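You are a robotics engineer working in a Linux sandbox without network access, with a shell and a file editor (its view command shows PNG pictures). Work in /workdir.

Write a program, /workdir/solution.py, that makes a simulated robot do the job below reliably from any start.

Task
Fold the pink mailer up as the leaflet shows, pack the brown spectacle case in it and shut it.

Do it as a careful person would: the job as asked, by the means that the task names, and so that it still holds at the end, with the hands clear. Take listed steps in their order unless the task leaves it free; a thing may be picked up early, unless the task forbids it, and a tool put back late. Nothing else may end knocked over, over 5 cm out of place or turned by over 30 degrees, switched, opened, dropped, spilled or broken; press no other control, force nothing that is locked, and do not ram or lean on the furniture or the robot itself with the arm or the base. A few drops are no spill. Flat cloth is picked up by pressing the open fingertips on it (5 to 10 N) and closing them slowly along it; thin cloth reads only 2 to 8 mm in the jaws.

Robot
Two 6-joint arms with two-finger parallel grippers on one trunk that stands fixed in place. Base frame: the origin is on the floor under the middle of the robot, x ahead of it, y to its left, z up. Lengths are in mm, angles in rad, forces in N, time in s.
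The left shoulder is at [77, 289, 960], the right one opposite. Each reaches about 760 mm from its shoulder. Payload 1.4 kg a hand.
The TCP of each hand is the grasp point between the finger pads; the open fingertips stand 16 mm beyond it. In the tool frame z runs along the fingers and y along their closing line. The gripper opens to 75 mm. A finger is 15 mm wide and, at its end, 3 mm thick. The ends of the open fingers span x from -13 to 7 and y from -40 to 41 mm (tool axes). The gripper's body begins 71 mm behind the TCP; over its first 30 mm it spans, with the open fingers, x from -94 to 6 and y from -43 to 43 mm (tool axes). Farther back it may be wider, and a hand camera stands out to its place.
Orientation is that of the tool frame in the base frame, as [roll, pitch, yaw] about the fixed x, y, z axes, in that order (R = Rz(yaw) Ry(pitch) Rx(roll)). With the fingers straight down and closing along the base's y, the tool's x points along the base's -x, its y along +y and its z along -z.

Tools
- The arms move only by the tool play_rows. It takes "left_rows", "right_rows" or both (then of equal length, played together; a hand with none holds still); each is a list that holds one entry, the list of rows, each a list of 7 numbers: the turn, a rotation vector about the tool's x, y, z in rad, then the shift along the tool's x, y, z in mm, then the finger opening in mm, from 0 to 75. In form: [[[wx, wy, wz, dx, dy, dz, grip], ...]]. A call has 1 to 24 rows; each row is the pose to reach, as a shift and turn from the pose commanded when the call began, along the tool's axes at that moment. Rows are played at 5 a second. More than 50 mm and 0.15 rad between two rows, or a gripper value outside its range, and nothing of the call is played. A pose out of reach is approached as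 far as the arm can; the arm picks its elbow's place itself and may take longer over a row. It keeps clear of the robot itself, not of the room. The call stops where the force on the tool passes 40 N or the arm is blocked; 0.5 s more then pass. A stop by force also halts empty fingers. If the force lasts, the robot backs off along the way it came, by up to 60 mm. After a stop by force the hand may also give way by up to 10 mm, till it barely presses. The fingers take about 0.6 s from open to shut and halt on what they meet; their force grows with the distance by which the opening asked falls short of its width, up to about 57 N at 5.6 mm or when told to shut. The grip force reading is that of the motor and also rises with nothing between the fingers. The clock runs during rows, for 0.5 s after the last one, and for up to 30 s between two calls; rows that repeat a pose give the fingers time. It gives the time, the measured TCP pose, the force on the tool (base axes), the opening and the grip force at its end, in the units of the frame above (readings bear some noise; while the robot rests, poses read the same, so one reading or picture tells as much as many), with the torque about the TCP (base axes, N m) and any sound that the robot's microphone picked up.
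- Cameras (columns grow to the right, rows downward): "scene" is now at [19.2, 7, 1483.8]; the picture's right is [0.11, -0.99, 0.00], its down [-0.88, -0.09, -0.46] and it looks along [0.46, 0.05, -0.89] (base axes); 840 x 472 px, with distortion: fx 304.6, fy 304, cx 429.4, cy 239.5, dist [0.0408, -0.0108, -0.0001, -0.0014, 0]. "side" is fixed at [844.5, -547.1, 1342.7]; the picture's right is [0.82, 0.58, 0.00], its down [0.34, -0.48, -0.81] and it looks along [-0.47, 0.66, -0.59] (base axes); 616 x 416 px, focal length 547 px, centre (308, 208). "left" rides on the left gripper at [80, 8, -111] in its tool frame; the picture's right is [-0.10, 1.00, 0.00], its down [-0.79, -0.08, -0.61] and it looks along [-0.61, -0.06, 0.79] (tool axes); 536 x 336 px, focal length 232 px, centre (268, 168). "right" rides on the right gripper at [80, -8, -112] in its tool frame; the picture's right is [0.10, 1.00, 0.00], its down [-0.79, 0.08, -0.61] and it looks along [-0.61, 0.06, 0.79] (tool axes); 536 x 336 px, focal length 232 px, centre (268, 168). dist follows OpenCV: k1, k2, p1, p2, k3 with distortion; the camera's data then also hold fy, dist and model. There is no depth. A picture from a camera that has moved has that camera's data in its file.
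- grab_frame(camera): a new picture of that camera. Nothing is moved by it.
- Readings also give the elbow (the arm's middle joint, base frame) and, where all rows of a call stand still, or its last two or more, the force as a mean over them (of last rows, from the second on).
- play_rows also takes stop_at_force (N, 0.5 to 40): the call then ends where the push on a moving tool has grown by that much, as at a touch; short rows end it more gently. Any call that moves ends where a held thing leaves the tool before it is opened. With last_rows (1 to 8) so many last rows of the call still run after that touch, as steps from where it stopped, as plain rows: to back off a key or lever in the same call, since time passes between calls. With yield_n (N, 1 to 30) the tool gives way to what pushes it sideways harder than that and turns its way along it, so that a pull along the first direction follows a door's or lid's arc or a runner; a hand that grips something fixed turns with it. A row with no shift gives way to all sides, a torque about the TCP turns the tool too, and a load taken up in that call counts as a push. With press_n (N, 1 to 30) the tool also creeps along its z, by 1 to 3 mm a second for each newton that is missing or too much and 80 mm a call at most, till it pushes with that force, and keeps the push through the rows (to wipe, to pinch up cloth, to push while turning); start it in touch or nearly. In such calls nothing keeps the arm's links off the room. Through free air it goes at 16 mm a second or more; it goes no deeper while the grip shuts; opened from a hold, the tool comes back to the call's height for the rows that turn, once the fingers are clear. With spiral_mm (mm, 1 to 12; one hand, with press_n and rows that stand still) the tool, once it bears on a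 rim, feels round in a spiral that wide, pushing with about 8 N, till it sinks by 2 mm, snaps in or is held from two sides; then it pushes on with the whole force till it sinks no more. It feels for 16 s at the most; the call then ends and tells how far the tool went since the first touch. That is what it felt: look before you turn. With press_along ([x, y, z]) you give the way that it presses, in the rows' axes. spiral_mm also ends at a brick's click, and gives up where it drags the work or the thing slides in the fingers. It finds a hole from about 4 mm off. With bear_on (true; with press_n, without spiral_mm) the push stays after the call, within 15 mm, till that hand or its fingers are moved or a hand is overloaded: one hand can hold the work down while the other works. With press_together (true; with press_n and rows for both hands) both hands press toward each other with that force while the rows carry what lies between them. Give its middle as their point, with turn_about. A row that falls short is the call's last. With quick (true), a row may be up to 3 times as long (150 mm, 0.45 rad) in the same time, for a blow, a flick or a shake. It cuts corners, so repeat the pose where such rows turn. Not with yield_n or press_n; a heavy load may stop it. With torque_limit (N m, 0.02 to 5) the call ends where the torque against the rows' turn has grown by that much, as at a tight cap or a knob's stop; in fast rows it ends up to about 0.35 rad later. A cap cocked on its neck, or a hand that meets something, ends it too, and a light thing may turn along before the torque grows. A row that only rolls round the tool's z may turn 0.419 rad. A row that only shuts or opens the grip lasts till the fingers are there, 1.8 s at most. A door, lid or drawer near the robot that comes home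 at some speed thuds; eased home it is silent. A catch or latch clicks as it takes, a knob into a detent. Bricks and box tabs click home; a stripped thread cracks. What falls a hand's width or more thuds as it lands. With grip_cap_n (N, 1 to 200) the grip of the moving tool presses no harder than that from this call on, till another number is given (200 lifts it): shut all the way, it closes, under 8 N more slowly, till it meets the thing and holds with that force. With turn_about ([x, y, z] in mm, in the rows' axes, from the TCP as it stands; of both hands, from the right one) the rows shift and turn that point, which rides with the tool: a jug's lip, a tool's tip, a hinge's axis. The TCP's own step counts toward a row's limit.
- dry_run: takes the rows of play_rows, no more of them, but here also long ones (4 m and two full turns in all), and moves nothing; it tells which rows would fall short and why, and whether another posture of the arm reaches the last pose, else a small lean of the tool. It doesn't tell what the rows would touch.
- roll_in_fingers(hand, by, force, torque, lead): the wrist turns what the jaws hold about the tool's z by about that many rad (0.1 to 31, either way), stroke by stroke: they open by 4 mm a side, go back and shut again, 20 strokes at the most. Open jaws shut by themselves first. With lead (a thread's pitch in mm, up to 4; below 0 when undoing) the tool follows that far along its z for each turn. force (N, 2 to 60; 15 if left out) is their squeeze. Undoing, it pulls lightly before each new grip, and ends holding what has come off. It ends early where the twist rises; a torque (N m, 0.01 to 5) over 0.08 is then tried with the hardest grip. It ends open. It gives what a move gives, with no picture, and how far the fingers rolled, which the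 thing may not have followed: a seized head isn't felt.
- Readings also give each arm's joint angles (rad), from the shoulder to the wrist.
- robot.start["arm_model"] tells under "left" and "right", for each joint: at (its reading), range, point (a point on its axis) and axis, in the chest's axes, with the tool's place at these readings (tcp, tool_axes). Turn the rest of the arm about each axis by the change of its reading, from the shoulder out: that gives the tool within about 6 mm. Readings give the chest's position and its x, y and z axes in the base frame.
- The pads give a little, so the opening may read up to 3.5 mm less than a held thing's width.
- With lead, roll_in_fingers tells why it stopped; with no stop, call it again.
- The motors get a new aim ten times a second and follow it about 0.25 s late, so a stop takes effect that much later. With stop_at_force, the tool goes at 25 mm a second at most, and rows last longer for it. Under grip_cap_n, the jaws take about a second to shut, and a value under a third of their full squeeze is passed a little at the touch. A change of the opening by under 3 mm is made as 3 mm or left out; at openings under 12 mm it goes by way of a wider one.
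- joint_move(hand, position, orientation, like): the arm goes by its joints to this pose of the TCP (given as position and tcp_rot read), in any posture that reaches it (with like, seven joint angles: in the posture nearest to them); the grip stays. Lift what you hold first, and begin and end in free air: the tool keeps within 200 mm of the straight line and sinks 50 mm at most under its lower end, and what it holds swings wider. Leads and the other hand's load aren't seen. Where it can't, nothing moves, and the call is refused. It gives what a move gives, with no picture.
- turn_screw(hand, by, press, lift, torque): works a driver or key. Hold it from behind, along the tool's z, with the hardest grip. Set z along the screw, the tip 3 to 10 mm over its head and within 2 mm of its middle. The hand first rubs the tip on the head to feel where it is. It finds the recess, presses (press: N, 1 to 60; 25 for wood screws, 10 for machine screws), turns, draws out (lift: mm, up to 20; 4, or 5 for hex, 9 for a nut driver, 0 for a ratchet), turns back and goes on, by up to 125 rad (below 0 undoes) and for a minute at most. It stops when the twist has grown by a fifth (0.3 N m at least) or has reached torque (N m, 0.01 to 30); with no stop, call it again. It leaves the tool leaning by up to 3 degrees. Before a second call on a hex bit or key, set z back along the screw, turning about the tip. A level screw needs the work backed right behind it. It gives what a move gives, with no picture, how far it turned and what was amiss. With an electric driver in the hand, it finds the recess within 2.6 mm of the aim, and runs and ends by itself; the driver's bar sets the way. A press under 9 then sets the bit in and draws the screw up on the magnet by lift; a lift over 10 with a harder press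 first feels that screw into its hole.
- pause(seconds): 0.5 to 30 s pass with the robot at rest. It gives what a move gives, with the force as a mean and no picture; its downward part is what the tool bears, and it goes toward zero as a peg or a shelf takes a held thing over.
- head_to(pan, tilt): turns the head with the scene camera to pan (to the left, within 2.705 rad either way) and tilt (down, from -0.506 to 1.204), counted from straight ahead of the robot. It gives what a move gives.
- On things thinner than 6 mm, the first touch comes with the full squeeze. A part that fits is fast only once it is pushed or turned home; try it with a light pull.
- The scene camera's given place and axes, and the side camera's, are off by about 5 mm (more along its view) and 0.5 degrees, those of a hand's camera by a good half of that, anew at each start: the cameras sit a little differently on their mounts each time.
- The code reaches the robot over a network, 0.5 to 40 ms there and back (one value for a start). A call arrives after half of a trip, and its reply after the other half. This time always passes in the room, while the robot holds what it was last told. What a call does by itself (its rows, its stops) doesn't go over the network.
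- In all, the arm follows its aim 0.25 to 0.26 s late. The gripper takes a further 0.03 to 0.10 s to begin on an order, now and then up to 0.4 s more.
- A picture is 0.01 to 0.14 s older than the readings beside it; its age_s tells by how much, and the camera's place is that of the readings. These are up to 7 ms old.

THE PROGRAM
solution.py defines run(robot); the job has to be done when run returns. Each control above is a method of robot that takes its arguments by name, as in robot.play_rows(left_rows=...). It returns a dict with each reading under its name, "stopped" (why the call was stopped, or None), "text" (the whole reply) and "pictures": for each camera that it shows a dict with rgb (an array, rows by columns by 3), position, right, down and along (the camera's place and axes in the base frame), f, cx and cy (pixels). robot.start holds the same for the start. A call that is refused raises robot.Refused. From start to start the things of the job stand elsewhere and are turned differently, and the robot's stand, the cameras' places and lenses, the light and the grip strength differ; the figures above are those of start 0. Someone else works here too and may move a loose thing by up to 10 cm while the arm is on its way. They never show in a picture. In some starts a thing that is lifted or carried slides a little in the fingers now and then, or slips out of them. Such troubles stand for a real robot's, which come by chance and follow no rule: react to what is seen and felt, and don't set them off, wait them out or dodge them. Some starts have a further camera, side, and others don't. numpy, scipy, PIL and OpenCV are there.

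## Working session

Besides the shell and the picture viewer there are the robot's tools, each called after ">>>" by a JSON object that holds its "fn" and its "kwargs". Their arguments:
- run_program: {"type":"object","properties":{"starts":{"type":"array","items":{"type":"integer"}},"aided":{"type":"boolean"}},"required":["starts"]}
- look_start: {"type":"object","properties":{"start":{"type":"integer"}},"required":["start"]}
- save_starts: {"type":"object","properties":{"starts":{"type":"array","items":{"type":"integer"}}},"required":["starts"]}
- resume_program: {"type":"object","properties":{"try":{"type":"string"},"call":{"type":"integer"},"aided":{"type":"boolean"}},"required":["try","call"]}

Start 0 reads:
clock: 0.0
left_position: [319.0, 104.2, 953.0]
left_tcp_rot: [3.136, 0.006, -3.141]
left_contact_force: [-0.3, 0.2, 0.4]
left_ft_torque: [0.01, -0.02, -0.01]
left_grip_width: 75.1
left_grasp_force: 0.1
left_joint angles: [0.578, 0.34, 0.0, 1.531, 1.269, 1.578, 0.578]
left_elbow: [150.9, 241.0, 1209.0]
right_position: [297.1, -147.4, 978.1]
right_tcp_rot: [3.14, -0.012, -3.14]
right_contact_force: [-0.9, 0.5, -0.2]
right_ft_torque: [-0.01, 0.0, 0.01]
right_grip_width: 75.1
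right_grasp_force: 0.1
right_joint angles: [0.494, 0.19, 0.0, 1.627, 1.335, 1.564, 0.492]
right_elbow: [120.9, -267.1, 1219.1]
chest position: [0.1, -0.2, 960.0]
chest axes: [[1.0, 0.0, 0.0], [0.0, 1.0, 0.0], [0.0, 0.0, 1.0]]
head pan, tilt: [0.106, 1.087]
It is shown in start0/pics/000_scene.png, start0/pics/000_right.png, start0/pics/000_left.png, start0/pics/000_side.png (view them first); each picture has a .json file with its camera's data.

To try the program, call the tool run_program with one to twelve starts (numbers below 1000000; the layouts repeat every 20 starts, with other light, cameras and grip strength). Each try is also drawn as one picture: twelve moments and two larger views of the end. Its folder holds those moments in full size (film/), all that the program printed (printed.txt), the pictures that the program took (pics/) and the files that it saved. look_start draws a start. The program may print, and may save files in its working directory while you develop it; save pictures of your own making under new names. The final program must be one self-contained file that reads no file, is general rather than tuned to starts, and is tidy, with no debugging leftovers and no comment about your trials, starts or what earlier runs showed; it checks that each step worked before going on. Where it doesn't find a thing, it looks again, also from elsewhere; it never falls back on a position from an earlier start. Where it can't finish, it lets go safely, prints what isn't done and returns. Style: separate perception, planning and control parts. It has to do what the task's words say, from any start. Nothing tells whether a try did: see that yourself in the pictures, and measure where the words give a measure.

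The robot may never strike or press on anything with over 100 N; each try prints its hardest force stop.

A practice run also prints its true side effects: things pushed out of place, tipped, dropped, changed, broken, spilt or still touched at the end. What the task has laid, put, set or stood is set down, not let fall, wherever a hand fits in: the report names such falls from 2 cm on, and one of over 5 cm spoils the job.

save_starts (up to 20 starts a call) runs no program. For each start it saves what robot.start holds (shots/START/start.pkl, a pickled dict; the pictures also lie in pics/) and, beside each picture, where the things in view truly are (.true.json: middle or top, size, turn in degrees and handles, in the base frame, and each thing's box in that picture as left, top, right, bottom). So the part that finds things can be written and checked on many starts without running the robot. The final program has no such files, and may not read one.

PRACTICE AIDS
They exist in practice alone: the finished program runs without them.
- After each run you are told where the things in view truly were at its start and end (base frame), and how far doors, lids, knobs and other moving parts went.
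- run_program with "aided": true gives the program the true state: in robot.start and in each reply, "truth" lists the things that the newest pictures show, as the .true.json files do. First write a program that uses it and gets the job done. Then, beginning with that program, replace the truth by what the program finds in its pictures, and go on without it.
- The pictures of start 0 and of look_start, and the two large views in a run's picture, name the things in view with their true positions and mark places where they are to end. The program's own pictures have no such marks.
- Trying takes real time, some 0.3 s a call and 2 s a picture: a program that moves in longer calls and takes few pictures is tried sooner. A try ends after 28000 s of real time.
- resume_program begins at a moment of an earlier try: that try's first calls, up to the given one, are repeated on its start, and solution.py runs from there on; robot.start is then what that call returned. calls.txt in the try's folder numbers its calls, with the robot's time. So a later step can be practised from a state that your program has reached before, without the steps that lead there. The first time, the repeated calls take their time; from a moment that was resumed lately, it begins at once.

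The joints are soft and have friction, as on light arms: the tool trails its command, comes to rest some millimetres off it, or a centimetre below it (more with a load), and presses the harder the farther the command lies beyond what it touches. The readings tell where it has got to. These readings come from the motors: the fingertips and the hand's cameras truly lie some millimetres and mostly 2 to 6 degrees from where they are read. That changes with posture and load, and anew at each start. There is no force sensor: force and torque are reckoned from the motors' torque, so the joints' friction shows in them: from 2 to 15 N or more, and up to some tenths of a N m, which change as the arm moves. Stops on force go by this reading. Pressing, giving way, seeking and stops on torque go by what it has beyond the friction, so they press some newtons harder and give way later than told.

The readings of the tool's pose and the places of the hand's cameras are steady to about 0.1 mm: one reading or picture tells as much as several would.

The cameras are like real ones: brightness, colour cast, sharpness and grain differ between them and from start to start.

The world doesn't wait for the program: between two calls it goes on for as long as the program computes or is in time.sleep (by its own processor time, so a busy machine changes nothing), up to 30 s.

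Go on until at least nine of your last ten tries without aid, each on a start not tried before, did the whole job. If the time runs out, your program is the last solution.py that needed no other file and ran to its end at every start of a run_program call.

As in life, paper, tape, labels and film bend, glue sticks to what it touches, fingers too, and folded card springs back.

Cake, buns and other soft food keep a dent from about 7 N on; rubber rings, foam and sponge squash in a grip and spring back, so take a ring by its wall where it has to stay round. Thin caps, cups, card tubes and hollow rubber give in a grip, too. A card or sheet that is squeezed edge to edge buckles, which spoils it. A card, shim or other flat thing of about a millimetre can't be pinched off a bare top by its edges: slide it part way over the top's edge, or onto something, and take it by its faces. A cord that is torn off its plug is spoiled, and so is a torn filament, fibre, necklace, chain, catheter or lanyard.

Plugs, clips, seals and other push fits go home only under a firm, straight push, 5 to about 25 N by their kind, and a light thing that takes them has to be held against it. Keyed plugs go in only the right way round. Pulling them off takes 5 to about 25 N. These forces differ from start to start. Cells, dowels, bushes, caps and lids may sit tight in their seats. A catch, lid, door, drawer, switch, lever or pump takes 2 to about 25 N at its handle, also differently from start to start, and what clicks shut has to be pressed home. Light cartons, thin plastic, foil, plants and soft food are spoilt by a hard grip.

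```bash
cd /workdir; ls -laR . | head -50; cat start0/pics/*.json; nproc; free -g; python3 -V
```

```text
.:
total 16
drwxr-xr-x  4 agent agent 4096 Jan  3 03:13 .
drwxr-xr-x 22 root  root  4096 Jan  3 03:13 ..
drwxr-xr-x  2 agent agent 4096 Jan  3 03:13 pics
drwxr-xr-x  3 agent agent 4096 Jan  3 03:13 start0

./pics:
total 8
drwxr-xr-x 2 agent agent 4096 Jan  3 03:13 .
drwxr-xr-x 4 agent agent 4096 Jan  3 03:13 ..

./start0:
total 12
drwxr-xr-x 3 agent agent 4096 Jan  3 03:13 .
drwxr-xr-x 4 agent agent 4096 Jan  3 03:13 ..
drwxr-xr-x 2 agent agent 4096 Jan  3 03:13 pics

./start0/pics:
total 1512
drwxr-xr-x 2 agent agent   4096 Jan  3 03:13 .
drwxr-xr-x 3 agent agent   4096 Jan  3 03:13 ..
-rw-r--r-- 1 agent agent    196 Jan  1  1970 000_left.json
-rw-r--r-- 1 agent agent 294299 Jan  1  1970 000_left.png
-rw-r--r-- 1 agent agent    196 Jan  1  1970 000_right.json
-rw-r--r-- 1 agent agent 292456 Jan  1  1970 000_right.png
-rw-r--r-- 1 agent agent    273 Jan  1  1970 000_scene.json
-rw-r--r-- 1 agent agent 517388 Jan  1  1970 000_scene.png
-rw-r--r-- 1 agent agent    196 Jan  1  1970 000_side.json
-rw-r--r-- 1 agent agent 411385 Jan  1  1970 000_side.png
{"position": [237.1, 110.8, 1062.5], "right": [0.0954, 0.9955, 0.005], "down": [0.7842, -0.0783, 0.6156], "along": [0.6132, -0.0548, -0.7881], "f": 232.2, "cx": 268.0, "cy": 168.0, "age_s": 0.086}{"position": [217.1, -153.9, 1090.5], "right": [-0.1002, 0.995, 0.0039], "down": [0.7949, 0.0777, 0.6018], "along": [0.5984, 0.0634, -0.7987], "f": 232.2, "cx": 268.0, "cy": 168.0, "age_s": 0.078}{"position": [19.2, 7.0, 1483.8], "right": [0.1059, -0.9944, 0.0], "down": [-0.8805, -0.0938, -0.4647], "along": [0.4621, 0.0492, -0.8855], "f": 304.6, "cx": 429.4, "cy": 239.5, "fy": 304.0, "dist": [0.0408, -0.0108, -0.0001, -0.0014, 0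], "model": "radial", "age_s": 0.071}{"position": [844.5, -547.1, 1342.7], "right": [0.8157, 0.5784, 0.0], "down": [0.3403, -0.4799, -0.8086], "along": [-0.4677, 0.6596, -0.5883], "f": 546.9, "cx": 308.0, "cy": 208.0, "age_s": 0.086}2
               total        used        free      shared  buff/cache   available
Mem:               3           0           3           0           0           3
Swap:              0           0           0
Python 3.13.15
```

View /workdir/start0/pics/000_scene.png

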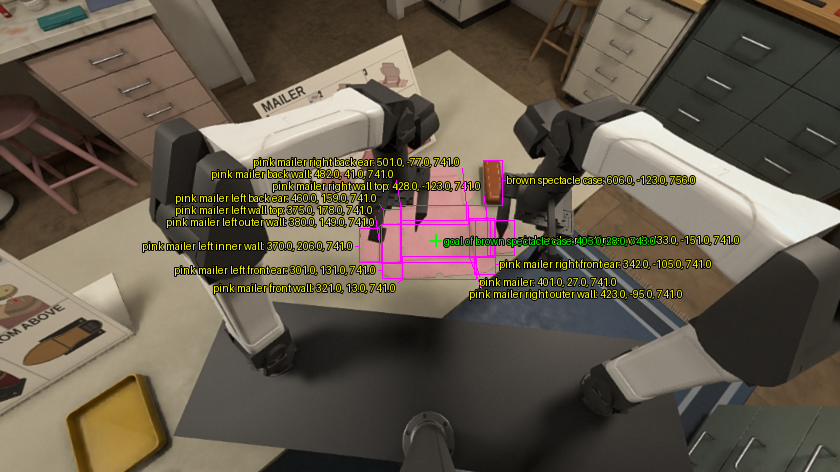

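View /workdir/start0/pics/000_side.png

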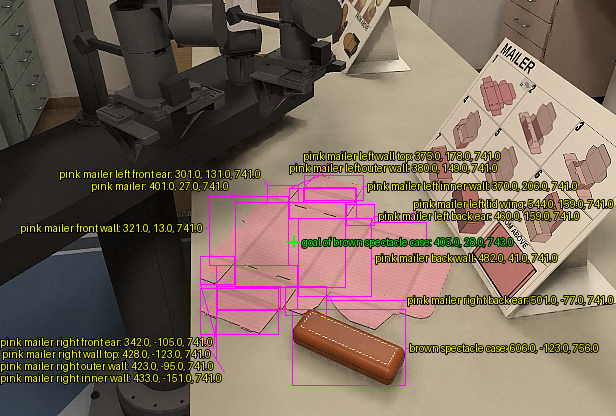

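View /workdir/start0/pics/000_left.png

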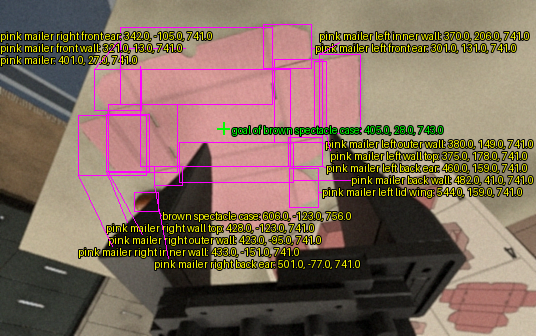

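View /workdir/start0/pics/000_right.png

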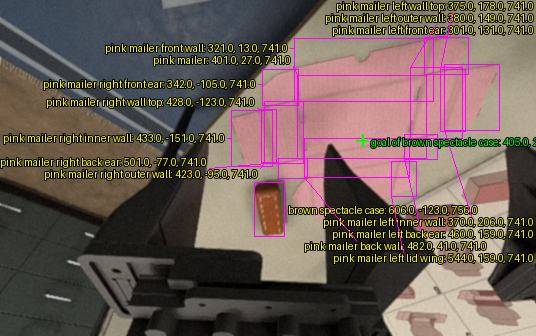

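>>> {"fn": "save_starts", "kwargs": {"starts": [0,1,2,3,4,5,6,7,8,9,10,11,12,13,14,15,16,17,18,19]}}

```text
shots/0: start.pkl, pics/000_scene.true.json, pics/000_right.true.json, pics/000_left.true.json, pics/000_side.true.json
shots/1: start.pkl, pics/000_scene.true.json, pics/000_right.true.json, pics/000_left.true.json, pics/000_side.true.json
shots/2: start.pkl, pics/000_scene.true.json, pics/000_right.true.json, pics/000_left.true.json, pics/000_side.true.json
shots/3: start.pkl, pics/000_scene.true.json, pics/000_right.true.json, pics/000_left.true.json, pics/000_side.true.json
shots/4: start.pkl, pics/000_scene.true.json, pics/000_right.true.json, pics/000_left.true.json, pics/000_side.true.json
shots/5: start.pkl, pics/000_scene.true.json, pics/000_right.true.json, pics/000_left.true.json, pics/000_side.true.json
shots/6: start.pkl, pics/000_scene.true.json, pics/000_right.true.json, pics/000_left.true.json, pics/000_side.true.json
shots/7: start.pkl, pics/000_scene.true.json, pics/000_right.true.json, pics/000_left.true.json, pics/000_side.true.json
shots/8: start.pkl, pics/000_scene.true.json, pics/000_right.true.json, pics/000_left.true.json, pics/000_side.true.json
shots/9: start.pkl, pics/000_scene.true.json, pics/000_right.true.json, pics/000_left.true.json, pics/000_side.true.json
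shots/10: start.pkl, pics/000_scene.true.json, pics/000_right.true.json, pics/000_left.true.json, pics/000_side.true.json
shots/11: start.pkl, pics/000_scene.true.json, pics/000_right.true.json, pics/000_left.true.json, pics/000_side.true.json
shots/12: start.pkl, pics/000_scene.true.json, pics/000_right.true.json, pics/000_left.true.json, pics/000_side.true.json
shots/13: start.pkl, pics/000_scene.true.json, pics/000_right.true.json, pics/000_left.true.json, pics/000_side.true.json
shots/14: start.pkl, pics/000_scene.true.json, pics/000_right.true.json, pics/000_left.true.json, pics/000_side.true.json
shots/15: start.pkl, pics/000_scene.true.json, pics/000_right.true.json, pics/000_left.true.json, pics/000_side.true.json
shots/16: start.pkl, pics/000_scene.true.json, pics/000_right.true.json, pics/000_left.true.json, pics/000_side.true.json
shots/17: start.pkl, pics/000_scene.true.json, pics/000_right.true.json, pics/000_left.true.json, pics/000_side.true.json
shots/18: start.pkl, pics/000_scene.true.json, pics/000_right.true.json, pics/000_left.true.json, pics/000_side.true.json
shots/19: start.pkl, pics/000_scene.true.json, pics/000_right.true.json, pics/000_left.true.json, pics/000_side.true.json
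```

```bash
cd /workdir; ls -R shots/0; cat shots/0/pics/000_side.true.json | python3 -m json.tool --compact; python3 -c "
import pickle
s=pickle.load(open('shots/0/start.pkl','rb'))
for k,v in s.items():
    if k=='pictures':
        for c,p in v.items(): print(c,{a:(b if a!='rgb' else b.shape) for a,b in p.items()})
    else: print(k,v)
"; pip list 2>/dev/null
```

```text
shots/0:
pics
start.pkl

shots/0/pics:
000_left.json
000_left.png
000_left.true.json
000_right.json
000_right.png
000_right.true.json
000_scene.json
000_scene.png
000_scene.true.json
000_side.json
000_side.png
000_side.true.json
{"time_s":0.0,"things":[{"name":"pink mailer","centre":[401.0,27.0,741.0],"size":[196.0,113.0,3.0],"yaw":-80.0,"tilt":0,"foot_top_z":[740.0,743.0],"box":[235,202,345,287]},{"name":"brown spectacle case","centre":[606.0,-123.0,756.0],"size":[150.0,52.0,32.0],"yaw":-175.0,"tilt":0,"foot_top_z":[740.0,772.0],"box":[292,309,405,385]},{"name":"pink mailer inside","top":[405.0,28.0,743.0],"size":[152.0,86.0],"yaw":-80.0},{"name":"pink mailer left front ear","centre":[301.0,131.0,741.0],"handles":[[301.0,151.0,741.0]],"moves":"turns","axis":[0.98,0.17,0.0],"pivot":[303.0,106.0,741.0],"now":-0.0,"shut_open":[90.0,0.0],"box":[267,185,298,202]},{"name":"pink mailer left outer wall","centre":[380.0,149.0,741.0],"moves":"turns","axis":[0.98,0.17,0.0],"pivot":[384.0,124.0,741.0],"now":-0.0,"shut_open":[90.0,0.0],"box":[289,188,356,218]},{"name":"pink mailer front wall","centre":[321.0,13.0,741.0],"moves":"turns","axis":[-0.17,0.98,0.0],"pivot":[346.0,17.0,741.0],"now":0.0,"shut_open":[90.0,0.0],"box":[209,196,288,265]},{"name":"pink mailer left wall top","centre":[375.0,178.0,741.0],"moves":"turns","axis":[0.98,0.17,0.0],"pivot":[375.0,174.0,741.0],"now":0.0,"shut_open":[90.0,0.0],"box":[303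,187,355,202]},{"name":"pink mailer left inner wall","centre":[370.0,206.0,741.0],"handles":[[367.0,223.0,741.0]],"moves":"turns","axis":[0.98,0.17,0.0],"pivot":[374.0,181.0,741.0],"now":0.0,"shut_open":[90.0,0.0],"box":[304,175,363,200]},{"name":"pink mailer right front ear","centre":[342.0,-105.0,741.0],"handles":[[350.0,-123.0,741.0]],"moves":"turns","axis":[-0.98,-0.17,0.0],"pivot":[336.0,-81.0,741.0],"now":-0.0,"shut_open":[90.0,0.0],"box":[200,256,234,284]},{"name":"pink mailer left back ear","centre":[460.0,159.0,741.0],"handles":[[453.0,178.0,741.0]],"moves":"turns","axis":[0.98,0.17,0.0],"pivot":[466.0,135.0,741.0],"now":0.0,"shut_open":[90.0,0.0],"box":[346,204,374,225]},{"name":"pink mailer right wall top","centre":[428.0,-123.0,741.0],"moves":"turns","axis":[-0.98,-0.17,0.0],"pivot":[427.0,-120.0,741.0],"now":0.0,"shut_open":[90.0,0.0],"box":[217,286,280,310]},{"name":"pink mailer right outer wall","centre":[423.0,-95.0,741.0],"moves":"turns","axis":[-0.98,-0.17,0.0],"pivot":[418.0,-70.0,741.0],"now":-0.0,"shut_open":[90.0,0.0],"box":[216,265,297,309]},{"name":"pink mailer back wall","centre":[482.0,41.0,741.0],"moves":"turns","axis":[0.17,-0.98,0.0],"pivot":[457.0,37.0,741.0],"now":-0.0,"shut_open":[90.0,0.0],"box":[298,218,371,296]},{"name":"pink mailer right inner wall","centre":[433.0,-151.0,741.0],"handles":[[436.0,-168.0,741.0]],"moves":"turns","axis":[-0.98,-0.17,0.0],"pivot":[428.0,-127.0,741.0],"now":0.0,"shut_open":[90.0,0.0],"box":[200,288,278,334]},{"name":"pink mailer left lid wing","centre":[544.0,159.0,741.0],"handles":[[554.0,177.0,741.0]],"moves":"turns","axis":[0.98,0.17,0.0],"pivot":[545.0,141.0,741.0],"now":0.0,"shut_open":[90.0,0.0],"box":[371,222,426,244]},{"name":"pink mailer right back ear","centre":[501.0,-77.0,741.0],"handles":[[501.0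,-97.0,741.0]],"moves":"turns","axis":[-0.98,-0.17,0.0],"pivot":[499.0,-52.0,741.0],"now":0.0,"shut_open":[90.0,0.0],"box":[285,286,326,315]}]}
stopped None
text clock: 0.0
left_position: [319.0, 104.2, 953.0]
left_tcp_rot: [3.136, 0.006, -3.141]
left_contact_force: [-0.3, 0.2, 0.4]
left_ft_torque: [0.01, -0.02, -0.01]
left_grip_width: 75.1
left_grasp_force: 0.1
left_joint angles: [0.578, 0.34, 0.0, 1.531, 1.269, 1.578, 0.578]
left_elbow: [150.9, 241.0, 1209.0]
right_position: [297.1, -147.4, 978.1]
right_tcp_rot: [3.14, -0.012, -3.14]
right_contact_force: [-0.9, 0.5, -0.2]
right_ft_torque: [-0.01, 0.0, 0.01]
right_grip_width: 75.1
right_grasp_force: 0.1
right_joint angles: [0.494, 0.19, 0.0, 1.627, 1.335, 1.564, 0.492]
right_elbow: [120.9, -267.1, 1219.1]
chest position: [0.1, -0.2, 960.0]
chest axes: [[1.0, 0.0, 0.0], [0.0, 1.0, 0.0], [0.0, 0.0, 1.0]]
head pan, tilt: [0.106, 1.087]
clock 0.0
left_position [319.0, 104.2, 953.0]
left_tcp_rot [3.136, 0.006, -3.141]
left_contact_force [-0.3, 0.2, 0.4]
left_ft_torque [0.01, -0.02, -0.01]
left_grip_width 75.1
left_grasp_force 0.1
left_joint angles [0.578, 0.34, 0.0, 1.531, 1.269, 1.578, 0.578]
left_elbow [150.9, 241.0, 1209.0]
right_position [297.1, -147.4, 978.1]
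right_tcp_rot [3.14, -0.012, -3.14]
right_contact_force [-0.9, 0.5, -0.2]
right_ft_torque [-0.01, 0.0, 0.01]
right_grip_width 75.1
right_grasp_force 0.1
right_joint angles [0.494, 0.19, 0.0, 1.627, 1.335, 1.564, 0.492]
right_elbow [120.9, -267.1, 1219.1]
chest position [0.1, -0.2, 960.0]
chest axes [[1.0, 0.0, 0.0], [0.0, 1.0, 0.0], [0.0, 0.0, 1.0]]
head pan, tilt [0.106, 1.087]
scene {'position': array([  19.2,    7. , 1483.8]), 'right': array([ 0.1059, -0.9944,  0.    ]), 'down': array([-0.8805, -0.0938, -0.4647]), 'along': array([ 0.4621,  0.0492, -0.8855]), 'f': 304.6, 'cx': 429.4, 'cy': 239.5, 'fy': 304.0, 'dist': array([ 0.0408, -0.0108, -0.0001, -0.0014,  0.    ]), 'model': 'radial', 'age_s': 0.071, 'rgb': (472, 840, 3)}
right {'position': array([ 217.1, -153.9, 1090.5]), 'right': array([-0.1002,  0.995 ,  0.0039]), 'down': array([0.7949, 0.0777, 0.6018]), 'along': array([ 0.5984,  0.0634, -0.7987]), 'f': 232.2, 'cx': 268.0, 'cy': 168.0, 'age_s': 0.078, 'rgb': (336, 536, 3)}
left {'position': array([ 237.1,  110.8, 1062.5]), 'right': array([0.0954, 0.9955, 0.005 ]), 'down': array([ 0.7842, -0.0783,  0.6156]), 'along': array([ 0.6132, -0.0548, -0.7881]), 'f': 232.2, 'cx': 268.0, 'cy': 168.0, 'age_s': 0.086, 'rgb': (336, 536, 3)}
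side {'position': array([ 844.5, -547.1, 1342.7]), 'right': array([0.8157, 0.5784, 0.    ]), 'down': array([ 0.3403, -0.4799, -0.8086]), 'along': array([-0.4677,  0.6596, -0.5883]), 'f': 546.9, 'cx': 308.0, 'cy': 208.0, 'age_s': 0.086, 'rgb': (416, 616, 3)}
arm_model {'left': {'at': [0.57735, 0.34121, 0.0, 1.53013, 1.26798, 1.57795, 0.5777], 'range': [[-2.58309, 3.01942], [-1.53589, 2.05949], [0.0, 0.0], [0.03491, 3.05433], [-1.53589, 1.53589], [0.03491, 3.10669], [-2.05949, 2.05949]], 'point': [[60.0, 300.0, -40.9], [76.7, 289.1, 0.0], [76.7, 289.1, 0.0], [150.8, 240.9, 248.8], [361.7, 103.4, 233.6], [395.0, 81.8, 159.7], [362.1, 103.5, 124.3]], 'axis': [[0.0, 0.0, -1.0], [0.5457, 0.838, 0.0], [0.0, 0.0, 0.0], [0.5457, 0.838, 0.0], [0.5457, 0.838, 0.0], [0.8379, -0.5457, 0.0023], [-0.0058, -0.0047, 1.0]], 'slides': [False, False, False, False, False, False, False], 'tcp': [318.9, 104.1, -7.0], 'tool_axes': [[-1.0, -0.0004, -0.0058], [-0.0005, 1.0, 0.0047], [0.0058, 0.0047, -1.0]]}, 'right': {'at': [0.49358, 0.18954, 0.0, 1.62665, 1.33483, 1.56312, 0.49218], 'range': [[-2.58309, 3.01942], [-1.53589, 2.05949], [0.0, 0.0], [0.03491, 3.05433], [-1.53589, 1.53589], [0.03491, 3.10669], [-2.05949, 2.05949]], 'point': [[60.0, -300.0, -40.9], [77.6, -290.5, 0.0], [77.6, -290.5, 0.0], [121.4, -266.9, 259.3], [343.5, -147.4, 258.0], [377.7, -129.0, 183.6], [342.5, -147.7, 148.7]], 'axis': [[0.0, 0.0, 1.0], [-0.4738, 0.8806, 0.0], [0.0, 0.0, 0.0], [-0.4738, 0.8806, 0.0], [-0.4738, 0.8806, 0.0], [-0.8806, -0.4738, 0.0093], [-0.0118, 0.0023, -0.9999]], 'slides': [False, False, False, False, False, False, False], 'tcp': [297.0, -147.4, 18.2], 'tool_axes': [[-0.9999, -0.0015, 0.0118], [-0.0014, 1.0, 0.0023], [-0.0118, 0.0023, -0.9999]]}}
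```

View /workdir/shots/0/pics/000_side.png

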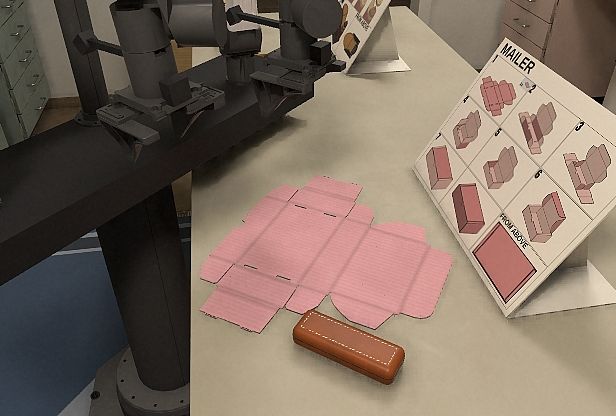

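```bash
cd /workdir; python3 -c "
import json,glob,pickle,os
import numpy as np
for s in range(20):
    T={}
    for f in glob.glob(f'shots/{s}/pics/*.true.json'):
        for t in json.load(open(f))['things']: T[t['name']]=t
    st=pickle.load(open(f'shots/{s}/start.pkl','rb'))
    print(s,list(st['pictures']),st['chest position'],st['head pan, tilt'],st['left_position'],st['right_position'])
    for n,t in T.items():
        if 'moves' not in t: print('   ',n,{k:v for k,v in t.items() if k not in('name','box')})
    print('    ',sorted(n.replace('pink mailer ','') for n,t in T.items() if 'moves' in t and ('lid' in n or 'flap' in n or 'tuck' in n)))
"
python3 - <<E
from PIL import Image
for k in range(2):
    W=Image.new('RGB',(840*2,472*5))
    for i in range(10):
        W.paste(Image.open(f'/workdir/shots/{k*10+i}/pics/000_scene.png'),((i%2)*840,(i//2)*472))
    W.save(f'/tmp/sc{k}.png')
E
python3 -c "import cv2,scipy,numpy;print(cv2.__version__,scipy.__version__,numpy.__version__)"; python3 -c "import mujoco"; python3 -c "import matplotlib"; which gcc g++
```

```text
0 ['scene', 'right', 'left', 'side'] [0.1, -0.2, 960.0] [0.106, 1.087] [319.0, 104.2, 953.0] [297.1, -147.4, 978.1]
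    pink mailer {'centre': [401.0, 27.0, 741.0], 'size': [196.0, 113.0, 3.0], 'yaw': -80.0, 'tilt': 0, 'foot_top_z': [740.0, 743.0]}
    brown spectacle case {'centre': [606.0, -123.0, 756.0], 'size': [150.0, 52.0, 32.0], 'yaw': -175.0, 'tilt': 0, 'foot_top_z': [740.0, 772.0]}
    pink mailer inside {'top': [405.0, 28.0, 743.0], 'size': [152.0, 86.0], 'yaw': -80.0}
     ['left lid wing']
1 ['scene', 'right', 'left', 'side'] [-0.1, -0.0, 959.8] [0.014, 0.986] [349.1, 182.2, 952.9] [309.2, -119.2, 994.6]
    pink mailer {'centre': [473.0, 84.0, 741.0], 'size': [196.0, 113.0, 3.0], 'yaw': -68.0, 'tilt': 0, 'foot_top_z': [740.0, 743.0]}
    brown spectacle case {'centre': [722.0, -31.0, 756.0], 'size': [150.0, 52.0, 32.0], 'yaw': -129.0, 'tilt': 0, 'foot_top_z': [740.0, 772.0]}
    pink mailer inside {'top': [477.0, 85.0, 743.0], 'size': [152.0, 86.0], 'yaw': -68.0}
     ['left lid wing', 'lid']
2 ['scene', 'right', 'left', 'side'] [-0.1, 0.0, 959.9] [0.321, 1.004] [321.4, 229.1, 952.4] [281.8, -434.9, 983.6]
    pink mailer {'centre': [283.0, 103.0, 741.0], 'size': [196.0, 113.0, 3.0], 'yaw': -9.0, 'tilt': 0, 'foot_top_z': [740.0, 743.0]}
    brown spectacle case {'centre': [575.0, -129.0, 756.0], 'size': [150.0, 52.0, 32.0], 'yaw': -60.0, 'tilt': 0, 'foot_top_z': [740.0, 772.0]}
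    pink mailer inside {'top': [284.0, 107.0, 743.0], 'size': [152.0, 86.0], 'yaw': -9.0}
     ['left lid wing', 'lid', 'right lid wing', 'tuck flap']
3 ['scene', 'right', 'left', 'side'] [0.1, -0.1, 960.1] [0.278, 1.124] [277.3, 185.7, 1015.8] [263.4, -65.9, 1003.8]
    pink mailer {'centre': [282.0, 93.0, 741.0], 'size': [196.0, 113.0, 3.0], 'yaw': -40.0, 'tilt': 0, 'foot_top_z': [740.0, 743.0]}
    brown spectacle case {'centre': [563.0, -41.0, 756.0], 'size': [150.0, 52.0, 32.0], 'yaw': -128.0, 'tilt': 0, 'foot_top_z': [740.0, 772.0]}
    pink mailer inside {'top': [285.0, 96.0, 743.0], 'size': [152.0, 86.0], 'yaw': -40.0}
     ['left lid wing', 'lid']
4 ['scene', 'right', 'left', 'side'] [0.1, -0.0, 959.9] [0.101, 1.121] [308.1, 242.8, 1023.2] [296.2, -410.4, 950.1]
    pink mailer {'centre': [247.0, 118.0, 741.0], 'size': [196.0, 113.0, 3.0], 'yaw': -42.0, 'tilt': 0, 'foot_top_z': [740.0, 743.0]}
    brown spectacle case {'centre': [552.0, -35.0, 756.0], 'size': [150.0, 52.0, 32.0], 'yaw': -73.0, 'tilt': 0, 'foot_top_z': [740.0, 772.0]}
    pink mailer inside {'top': [250.0, 121.0, 743.0], 'size': [152.0, 86.0], 'yaw': -42.0}
    leaflet {'centre': [518.0, 439.0, 873.0], 'size': [420.0, 193.0, 265.0], 'yaw': -47.0, 'tilt': 0, 'foot_top_z': [740.0, 1005.0]}
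     ['left lid wing', 'lid', 'right lid wing', 'tuck flap']
5 ['scene', 'right', 'left', 'side'] [-0.0, -0.0, 960.2] [0.147, 1.04] [315.7, 237.7, 952.3] [360.5, -472.6, 953.7]
    pink mailer {'centre': [370.0, 111.0, 741.0], 'size': [196.0, 113.0, 3.0], 'yaw': -59.0, 'tilt': 0, 'foot_top_z': [740.0, 743.0]}
    brown spectacle case {'centre': [672.0, -19.0, 756.0], 'size': [150.0, 52.0, 32.0], 'yaw': -26.0, 'tilt': 0, 'foot_top_z': [740.0, 772.0]}
    pink mailer inside {'top': [374.0, 113.0, 743.0], 'size': [152.0, 86.0], 'yaw': -59.0}
     ['left lid wing', 'lid', 'tuck flap']
6 ['scene', 'right', 'left', 'side'] [-0.0, -0.0, 960.1] [0.445, 1.089] [288.3, 269.2, 1028.2] [300.7, -395.1, 952.7]
    pink mailer {'centre': [375.0, 155.0, 741.0], 'size': [196.0, 113.0, 3.0], 'yaw': -53.0, 'tilt': 0, 'foot_top_z': [740.0, 743.0]}
    brown spectacle case {'centre': [625.0, 82.0, 756.0], 'size': [150.0, 52.0, 32.0], 'yaw': -34.0, 'tilt': 0, 'foot_top_z': [740.0, 772.0]}
    pink mailer inside {'top': [379.0, 157.0, 743.0], 'size': [152.0, 86.0], 'yaw': -53.0}
     ['left lid wing', 'lid', 'tuck flap']
7 ['scene', 'right', 'left', 'side'] [-0.2, -0.2, 959.9] [0.138, 1.098] [316.8, 102.8, 953.7] [350.9, -178.8, 952.7]
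    pink mailer {'centre': [417.0, -6.0, 741.0], 'size': [196.0, 113.0, 3.0], 'yaw': -12.0, 'tilt': 0, 'foot_top_z': [740.0, 743.0]}
    brown spectacle case {'centre': [655.0, -174.0, 756.0], 'size': [150.0, 52.0, 32.0], 'yaw': -77.0, 'tilt': 0, 'foot_top_z': [740.0, 772.0]}
    pink mailer inside {'top': [418.0, -2.0, 743.0], 'size': [152.0, 86.0], 'yaw': -12.0}
     ['left lid wing', 'lid', 'right lid wing', 'tuck flap']
8 ['scene', 'right', 'left', 'side'] [0.0, 0.0, 960.0] [0.269, 1.056] [345.4, 191.1, 953.2] [311.4, -116.0, 953.2]
    pink mailer {'centre': [395.0, 85.0, 741.0], 'size': [196.0, 113.0, 3.0], 'yaw': -23.0, 'tilt': 0, 'foot_top_z': [740.0, 743.0]}
    brown spectacle case {'centre': [653.0, 0.0, 756.0], 'size': [150.0, 52.0, 32.0], 'yaw': 94.0, 'tilt': 0, 'foot_top_z': [740.0, 772.0]}
    pink mailer inside {'top': [396.0, 89.0, 743.0], 'size': [152.0, 86.0], 'yaw': -23.0}
     ['left lid wing', 'lid', 'right lid wing', 'tuck flap']
9 ['scene', 'right', 'left', 'side'] [-0.1, 0.1, 959.9] [0.328, 1.049] [254.5, 302.3, 1016.3] [309.7, -372.3, 949.5]
    pink mailer {'centre': [378.0, 250.0, 741.0], 'size': [196.0, 113.0, 3.0], 'yaw': -15.0, 'tilt': 0, 'foot_top_z': [740.0, 743.0]}
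    brown spectacle case {'centre': [622.0, -6.0, 756.0], 'size': [150.0, 52.0, 32.0], 'yaw': -87.0, 'tilt': 0, 'foot_top_z': [740.0, 772.0]}
    pink mailer inside {'top': [379.0, 253.0, 743.0], 'size': [152.0, 86.0], 'yaw': -15.0}
     ['left lid wing', 'lid', 'tuck flap']
10 ['scene', 'right', 'left', 'side'] [-0.1, 0.1, 960.0] [0.117, 1.066] [334.2, 209.3, 992.1] [311.9, -116.0, 954.5]
    pink mailer {'centre': [360.0, 81.0, 741.0], 'size': [196.0, 113.0, 3.0], 'yaw': 3.0, 'tilt': 0, 'foot_top_z': [740.0, 743.0]}
    brown spectacle case {'centre': [575.0, -42.0, 756.0], 'size': [150.0, 52.0, 32.0], 'yaw': -98.0, 'tilt': 0, 'foot_top_z': [740.0, 772.0]}
    pink mailer inside {'top': [360.0, 85.0, 743.0], 'size': [152.0, 86.0], 'yaw': 3.0}
     ['left lid wing', 'lid', 'right lid wing', 'tuck flap']
11 ['scene', 'right', 'left', 'side'] [-0.0, 0.1, 960.1] [0.002, 1.082] [378.3, 276.1, 953.2] [322.6, -87.5, 953.2]
    pink mailer {'centre': [357.0, 98.0, 741.0], 'size': [196.0, 113.0, 3.0], 'yaw': -26.0, 'tilt': 0, 'foot_top_z': [740.0, 743.0]}
    brown spectacle case {'centre': [621.0, -10.0, 756.0], 'size': [150.0, 52.0, 32.0], 'yaw': 158.0, 'tilt': 0, 'foot_top_z': [740.0, 772.0]}
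    pink mailer inside {'top': [359.0, 102.0, 743.0], 'size': [152.0, 86.0], 'yaw': -26.0}
     ['left lid wing', 'lid', 'right lid wing', 'tuck flap']
12 ['scene', 'right', 'left', 'side'] [-0.0, 0.0, 960.0] [0.009, 1.054] [293.5, 160.3, 976.3] [280.8, -435.0, 983.8]
    pink mailer {'centre': [407.0, 110.0, 741.0], 'size': [196.0, 113.0, 3.0], 'yaw': -17.0, 'tilt': 0, 'foot_top_z': [740.0, 743.0]}
    brown spectacle case {'centre': [624.0, -93.0, 756.0], 'size': [150.0, 52.0, 32.0], 'yaw': -149.0, 'tilt': 0, 'foot_top_z': [740.0, 772.0]}
    pink mailer inside {'top': [408.0, 114.0, 743.0], 'size': [152.0, 86.0], 'yaw': -17.0}
     ['left lid wing', 'lid', 'tuck flap']
13 ['scene', 'right', 'left', 'side'] [0.1, -0.1, 959.8] [0.223, 1.082] [302.0, 255.2, 952.6] [299.7, -400.9, 972.2]
    pink mailer {'centre': [273.0, 143.0, 741.0], 'size': [196.0, 113.0, 3.0], 'yaw': -55.0, 'tilt': 0, 'foot_top_z': [740.0, 743.0]}
    brown spectacle case {'centre': [574.0, -26.0, 756.0], 'size': [150.0, 52.0, 32.0], 'yaw': -160.0, 'tilt': 0, 'foot_top_z': [740.0, 772.0]}
    pink mailer inside {'top': [276.0, 145.0, 743.0], 'size': [152.0, 86.0], 'yaw': -55.0}
     ['left lid wing', 'lid', 'right lid wing', 'tuck flap']
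14 ['scene', 'right', 'left', 'side'] [-0.0, -0.0, 960.0] [0.38, 1.073] [310.2, 121.6, 953.8] [312.6, -536.8, 953.2]
    pink mailer {'centre': [319.0, 26.0, 741.0], 'size': [196.0, 113.0, 3.0], 'yaw': -57.0, 'tilt': 0, 'foot_top_z': [740.0, 743.0]}
    brown spectacle case {'centre': [522.0, -162.0, 756.0], 'size': [150.0, 52.0, 32.0], 'yaw': 66.0, 'tilt': 0, 'foot_top_z': [740.0, 772.0]}
    pink mailer inside {'top': [322.0, 28.0, 743.0], 'size': [152.0, 86.0], 'yaw': -57.0}
     ['left lid wing', 'lid', 'right lid wing', 'tuck flap']
15 ['scene', 'right', 'left', 'side'] [-0.1, -0.0, 959.9] [0.106, 0.974] [382.0, 192.5, 952.8] [301.3, -139.8, 995.9]
    pink mailer {'centre': [379.0, 56.0, 741.0], 'size': [196.0, 113.0, 3.0], 'yaw': -73.0, 'tilt': 0, 'foot_top_z': [740.0, 743.0]}
    brown spectacle case {'centre': [670.0, -82.0, 756.0], 'size': [150.0, 52.0, 32.0], 'yaw': 114.0, 'tilt': 0, 'foot_top_z': [740.0, 772.0]}
    pink mailer inside {'top': [382.0, 57.0, 743.0], 'size': [152.0, 86.0], 'yaw': -73.0}
     ['left lid wing', 'lid']
16 ['scene', 'right', 'left', 'side'] [-0.1, -0.0, 959.9] [0.218, 1.122] [316.1, 281.7, 952.8] [382.6, -433.0, 950.6]
    pink mailer {'centre': [252.0, 124.0, 741.0], 'size': [196.0, 113.0, 3.0], 'yaw': -47.0, 'tilt': 0, 'foot_top_z': [740.0, 743.0]}
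    brown spectacle case {'centre': [535.0, 34.0, 756.0], 'size': [150.0, 52.0, 32.0], 'yaw': -141.0, 'tilt': 0, 'foot_top_z': [740.0, 772.0]}
    pink mailer inside {'top': [255.0, 127.0, 743.0], 'size': [152.0, 86.0], 'yaw': -47.0}
    leaflet {'centre': [576.0, 379.0, 873.0], 'size': [420.0, 193.0, 265.0], 'yaw': -47.0, 'tilt': 0, 'foot_top_z': [740.0, 1005.0]}
     ['left lid wing', 'lid', 'right lid wing', 'tuck flap']
17 ['scene', 'right', 'left', 'side'] [0.2, -0.1, 960.0] [-0.255, 1.1] [302.2, 141.5, 1020.8] [299.4, -145.6, 1014.5]
    pink mailer {'centre': [371.0, 5.0, 741.0], 'size': [196.0, 113.0, 3.0], 'yaw': -69.0, 'tilt': 0, 'foot_top_z': [740.0, 743.0]}
    brown spectacle case {'centre': [553.0, -136.0, 756.0], 'size': [150.0, 52.0, 32.0], 'yaw': 60.0, 'tilt': 0, 'foot_top_z': [740.0, 772.0]}
    pink mailer inside {'top': [375.0, 7.0, 743.0], 'size': [152.0, 86.0], 'yaw': -69.0}
     ['left lid wing']
18 ['scene', 'right', 'left', 'side'] [0.1, -0.2, 960.2] [-0.148, 0.867] [313.3, 107.0, 981.8] [307.8, -125.7, 953.5]
    pink mailer {'centre': [421.0, -32.0, 741.0], 'size': [196.0, 113.0, 3.0], 'yaw': -55.0, 'tilt': 0, 'foot_top_z': [740.0, 743.0]}
    brown spectacle case {'centre': [726.0, -75.0, 756.0], 'size': [150.0, 52.0, 32.0], 'yaw': 23.0, 'tilt': 0, 'foot_top_z': [740.0, 772.0]}
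    pink mailer inside {'top': [424.0, -30.0, 743.0], 'size': [152.0, 86.0], 'yaw': -55.0}
     ['left lid wing']
19 ['scene', 'right', 'left', 'side'] [0.1, 0.0, 959.9] [-0.234, 1.136] [293.1, 161.9, 1006.9] [359.9, -159.9, 952.9]
    pink mailer {'centre': [254.0, 58.0, 741.0], 'size': [196.0, 113.0, 3.0], 'yaw': -42.0, 'tilt': 0, 'foot_top_z': [740.0, 743.0]}
    brown spectacle case {'centre': [520.0, -126.0, 756.0], 'size': [150.0, 52.0, 32.0], 'yaw': -69.0, 'tilt': 0, 'foot_top_z': [740.0, 772.0]}
    pink mailer inside {'top': [257.0, 61.0, 743.0], 'size': [152.0, 86.0], 'yaw': -42.0}
     ['left lid wing', 'lid', 'right lid wing', 'tuck flap']
4.12.0 1.16.1 2.3.5Traceback (most recent call last):
  File "<string>", line 1, in <module>
    import matplotlib
ModuleNotFoundError: No module named 'matplotlib'
which: no gcc in (/usr/local/sbin:/usr/local/bin:/usr/sbin:/usr/bin:/sbin:/bin)
which: no g++ in (/usr/local/sbin:/usr/local/bin:/usr/sbin:/usr/bin:/sbin:/bin)
```

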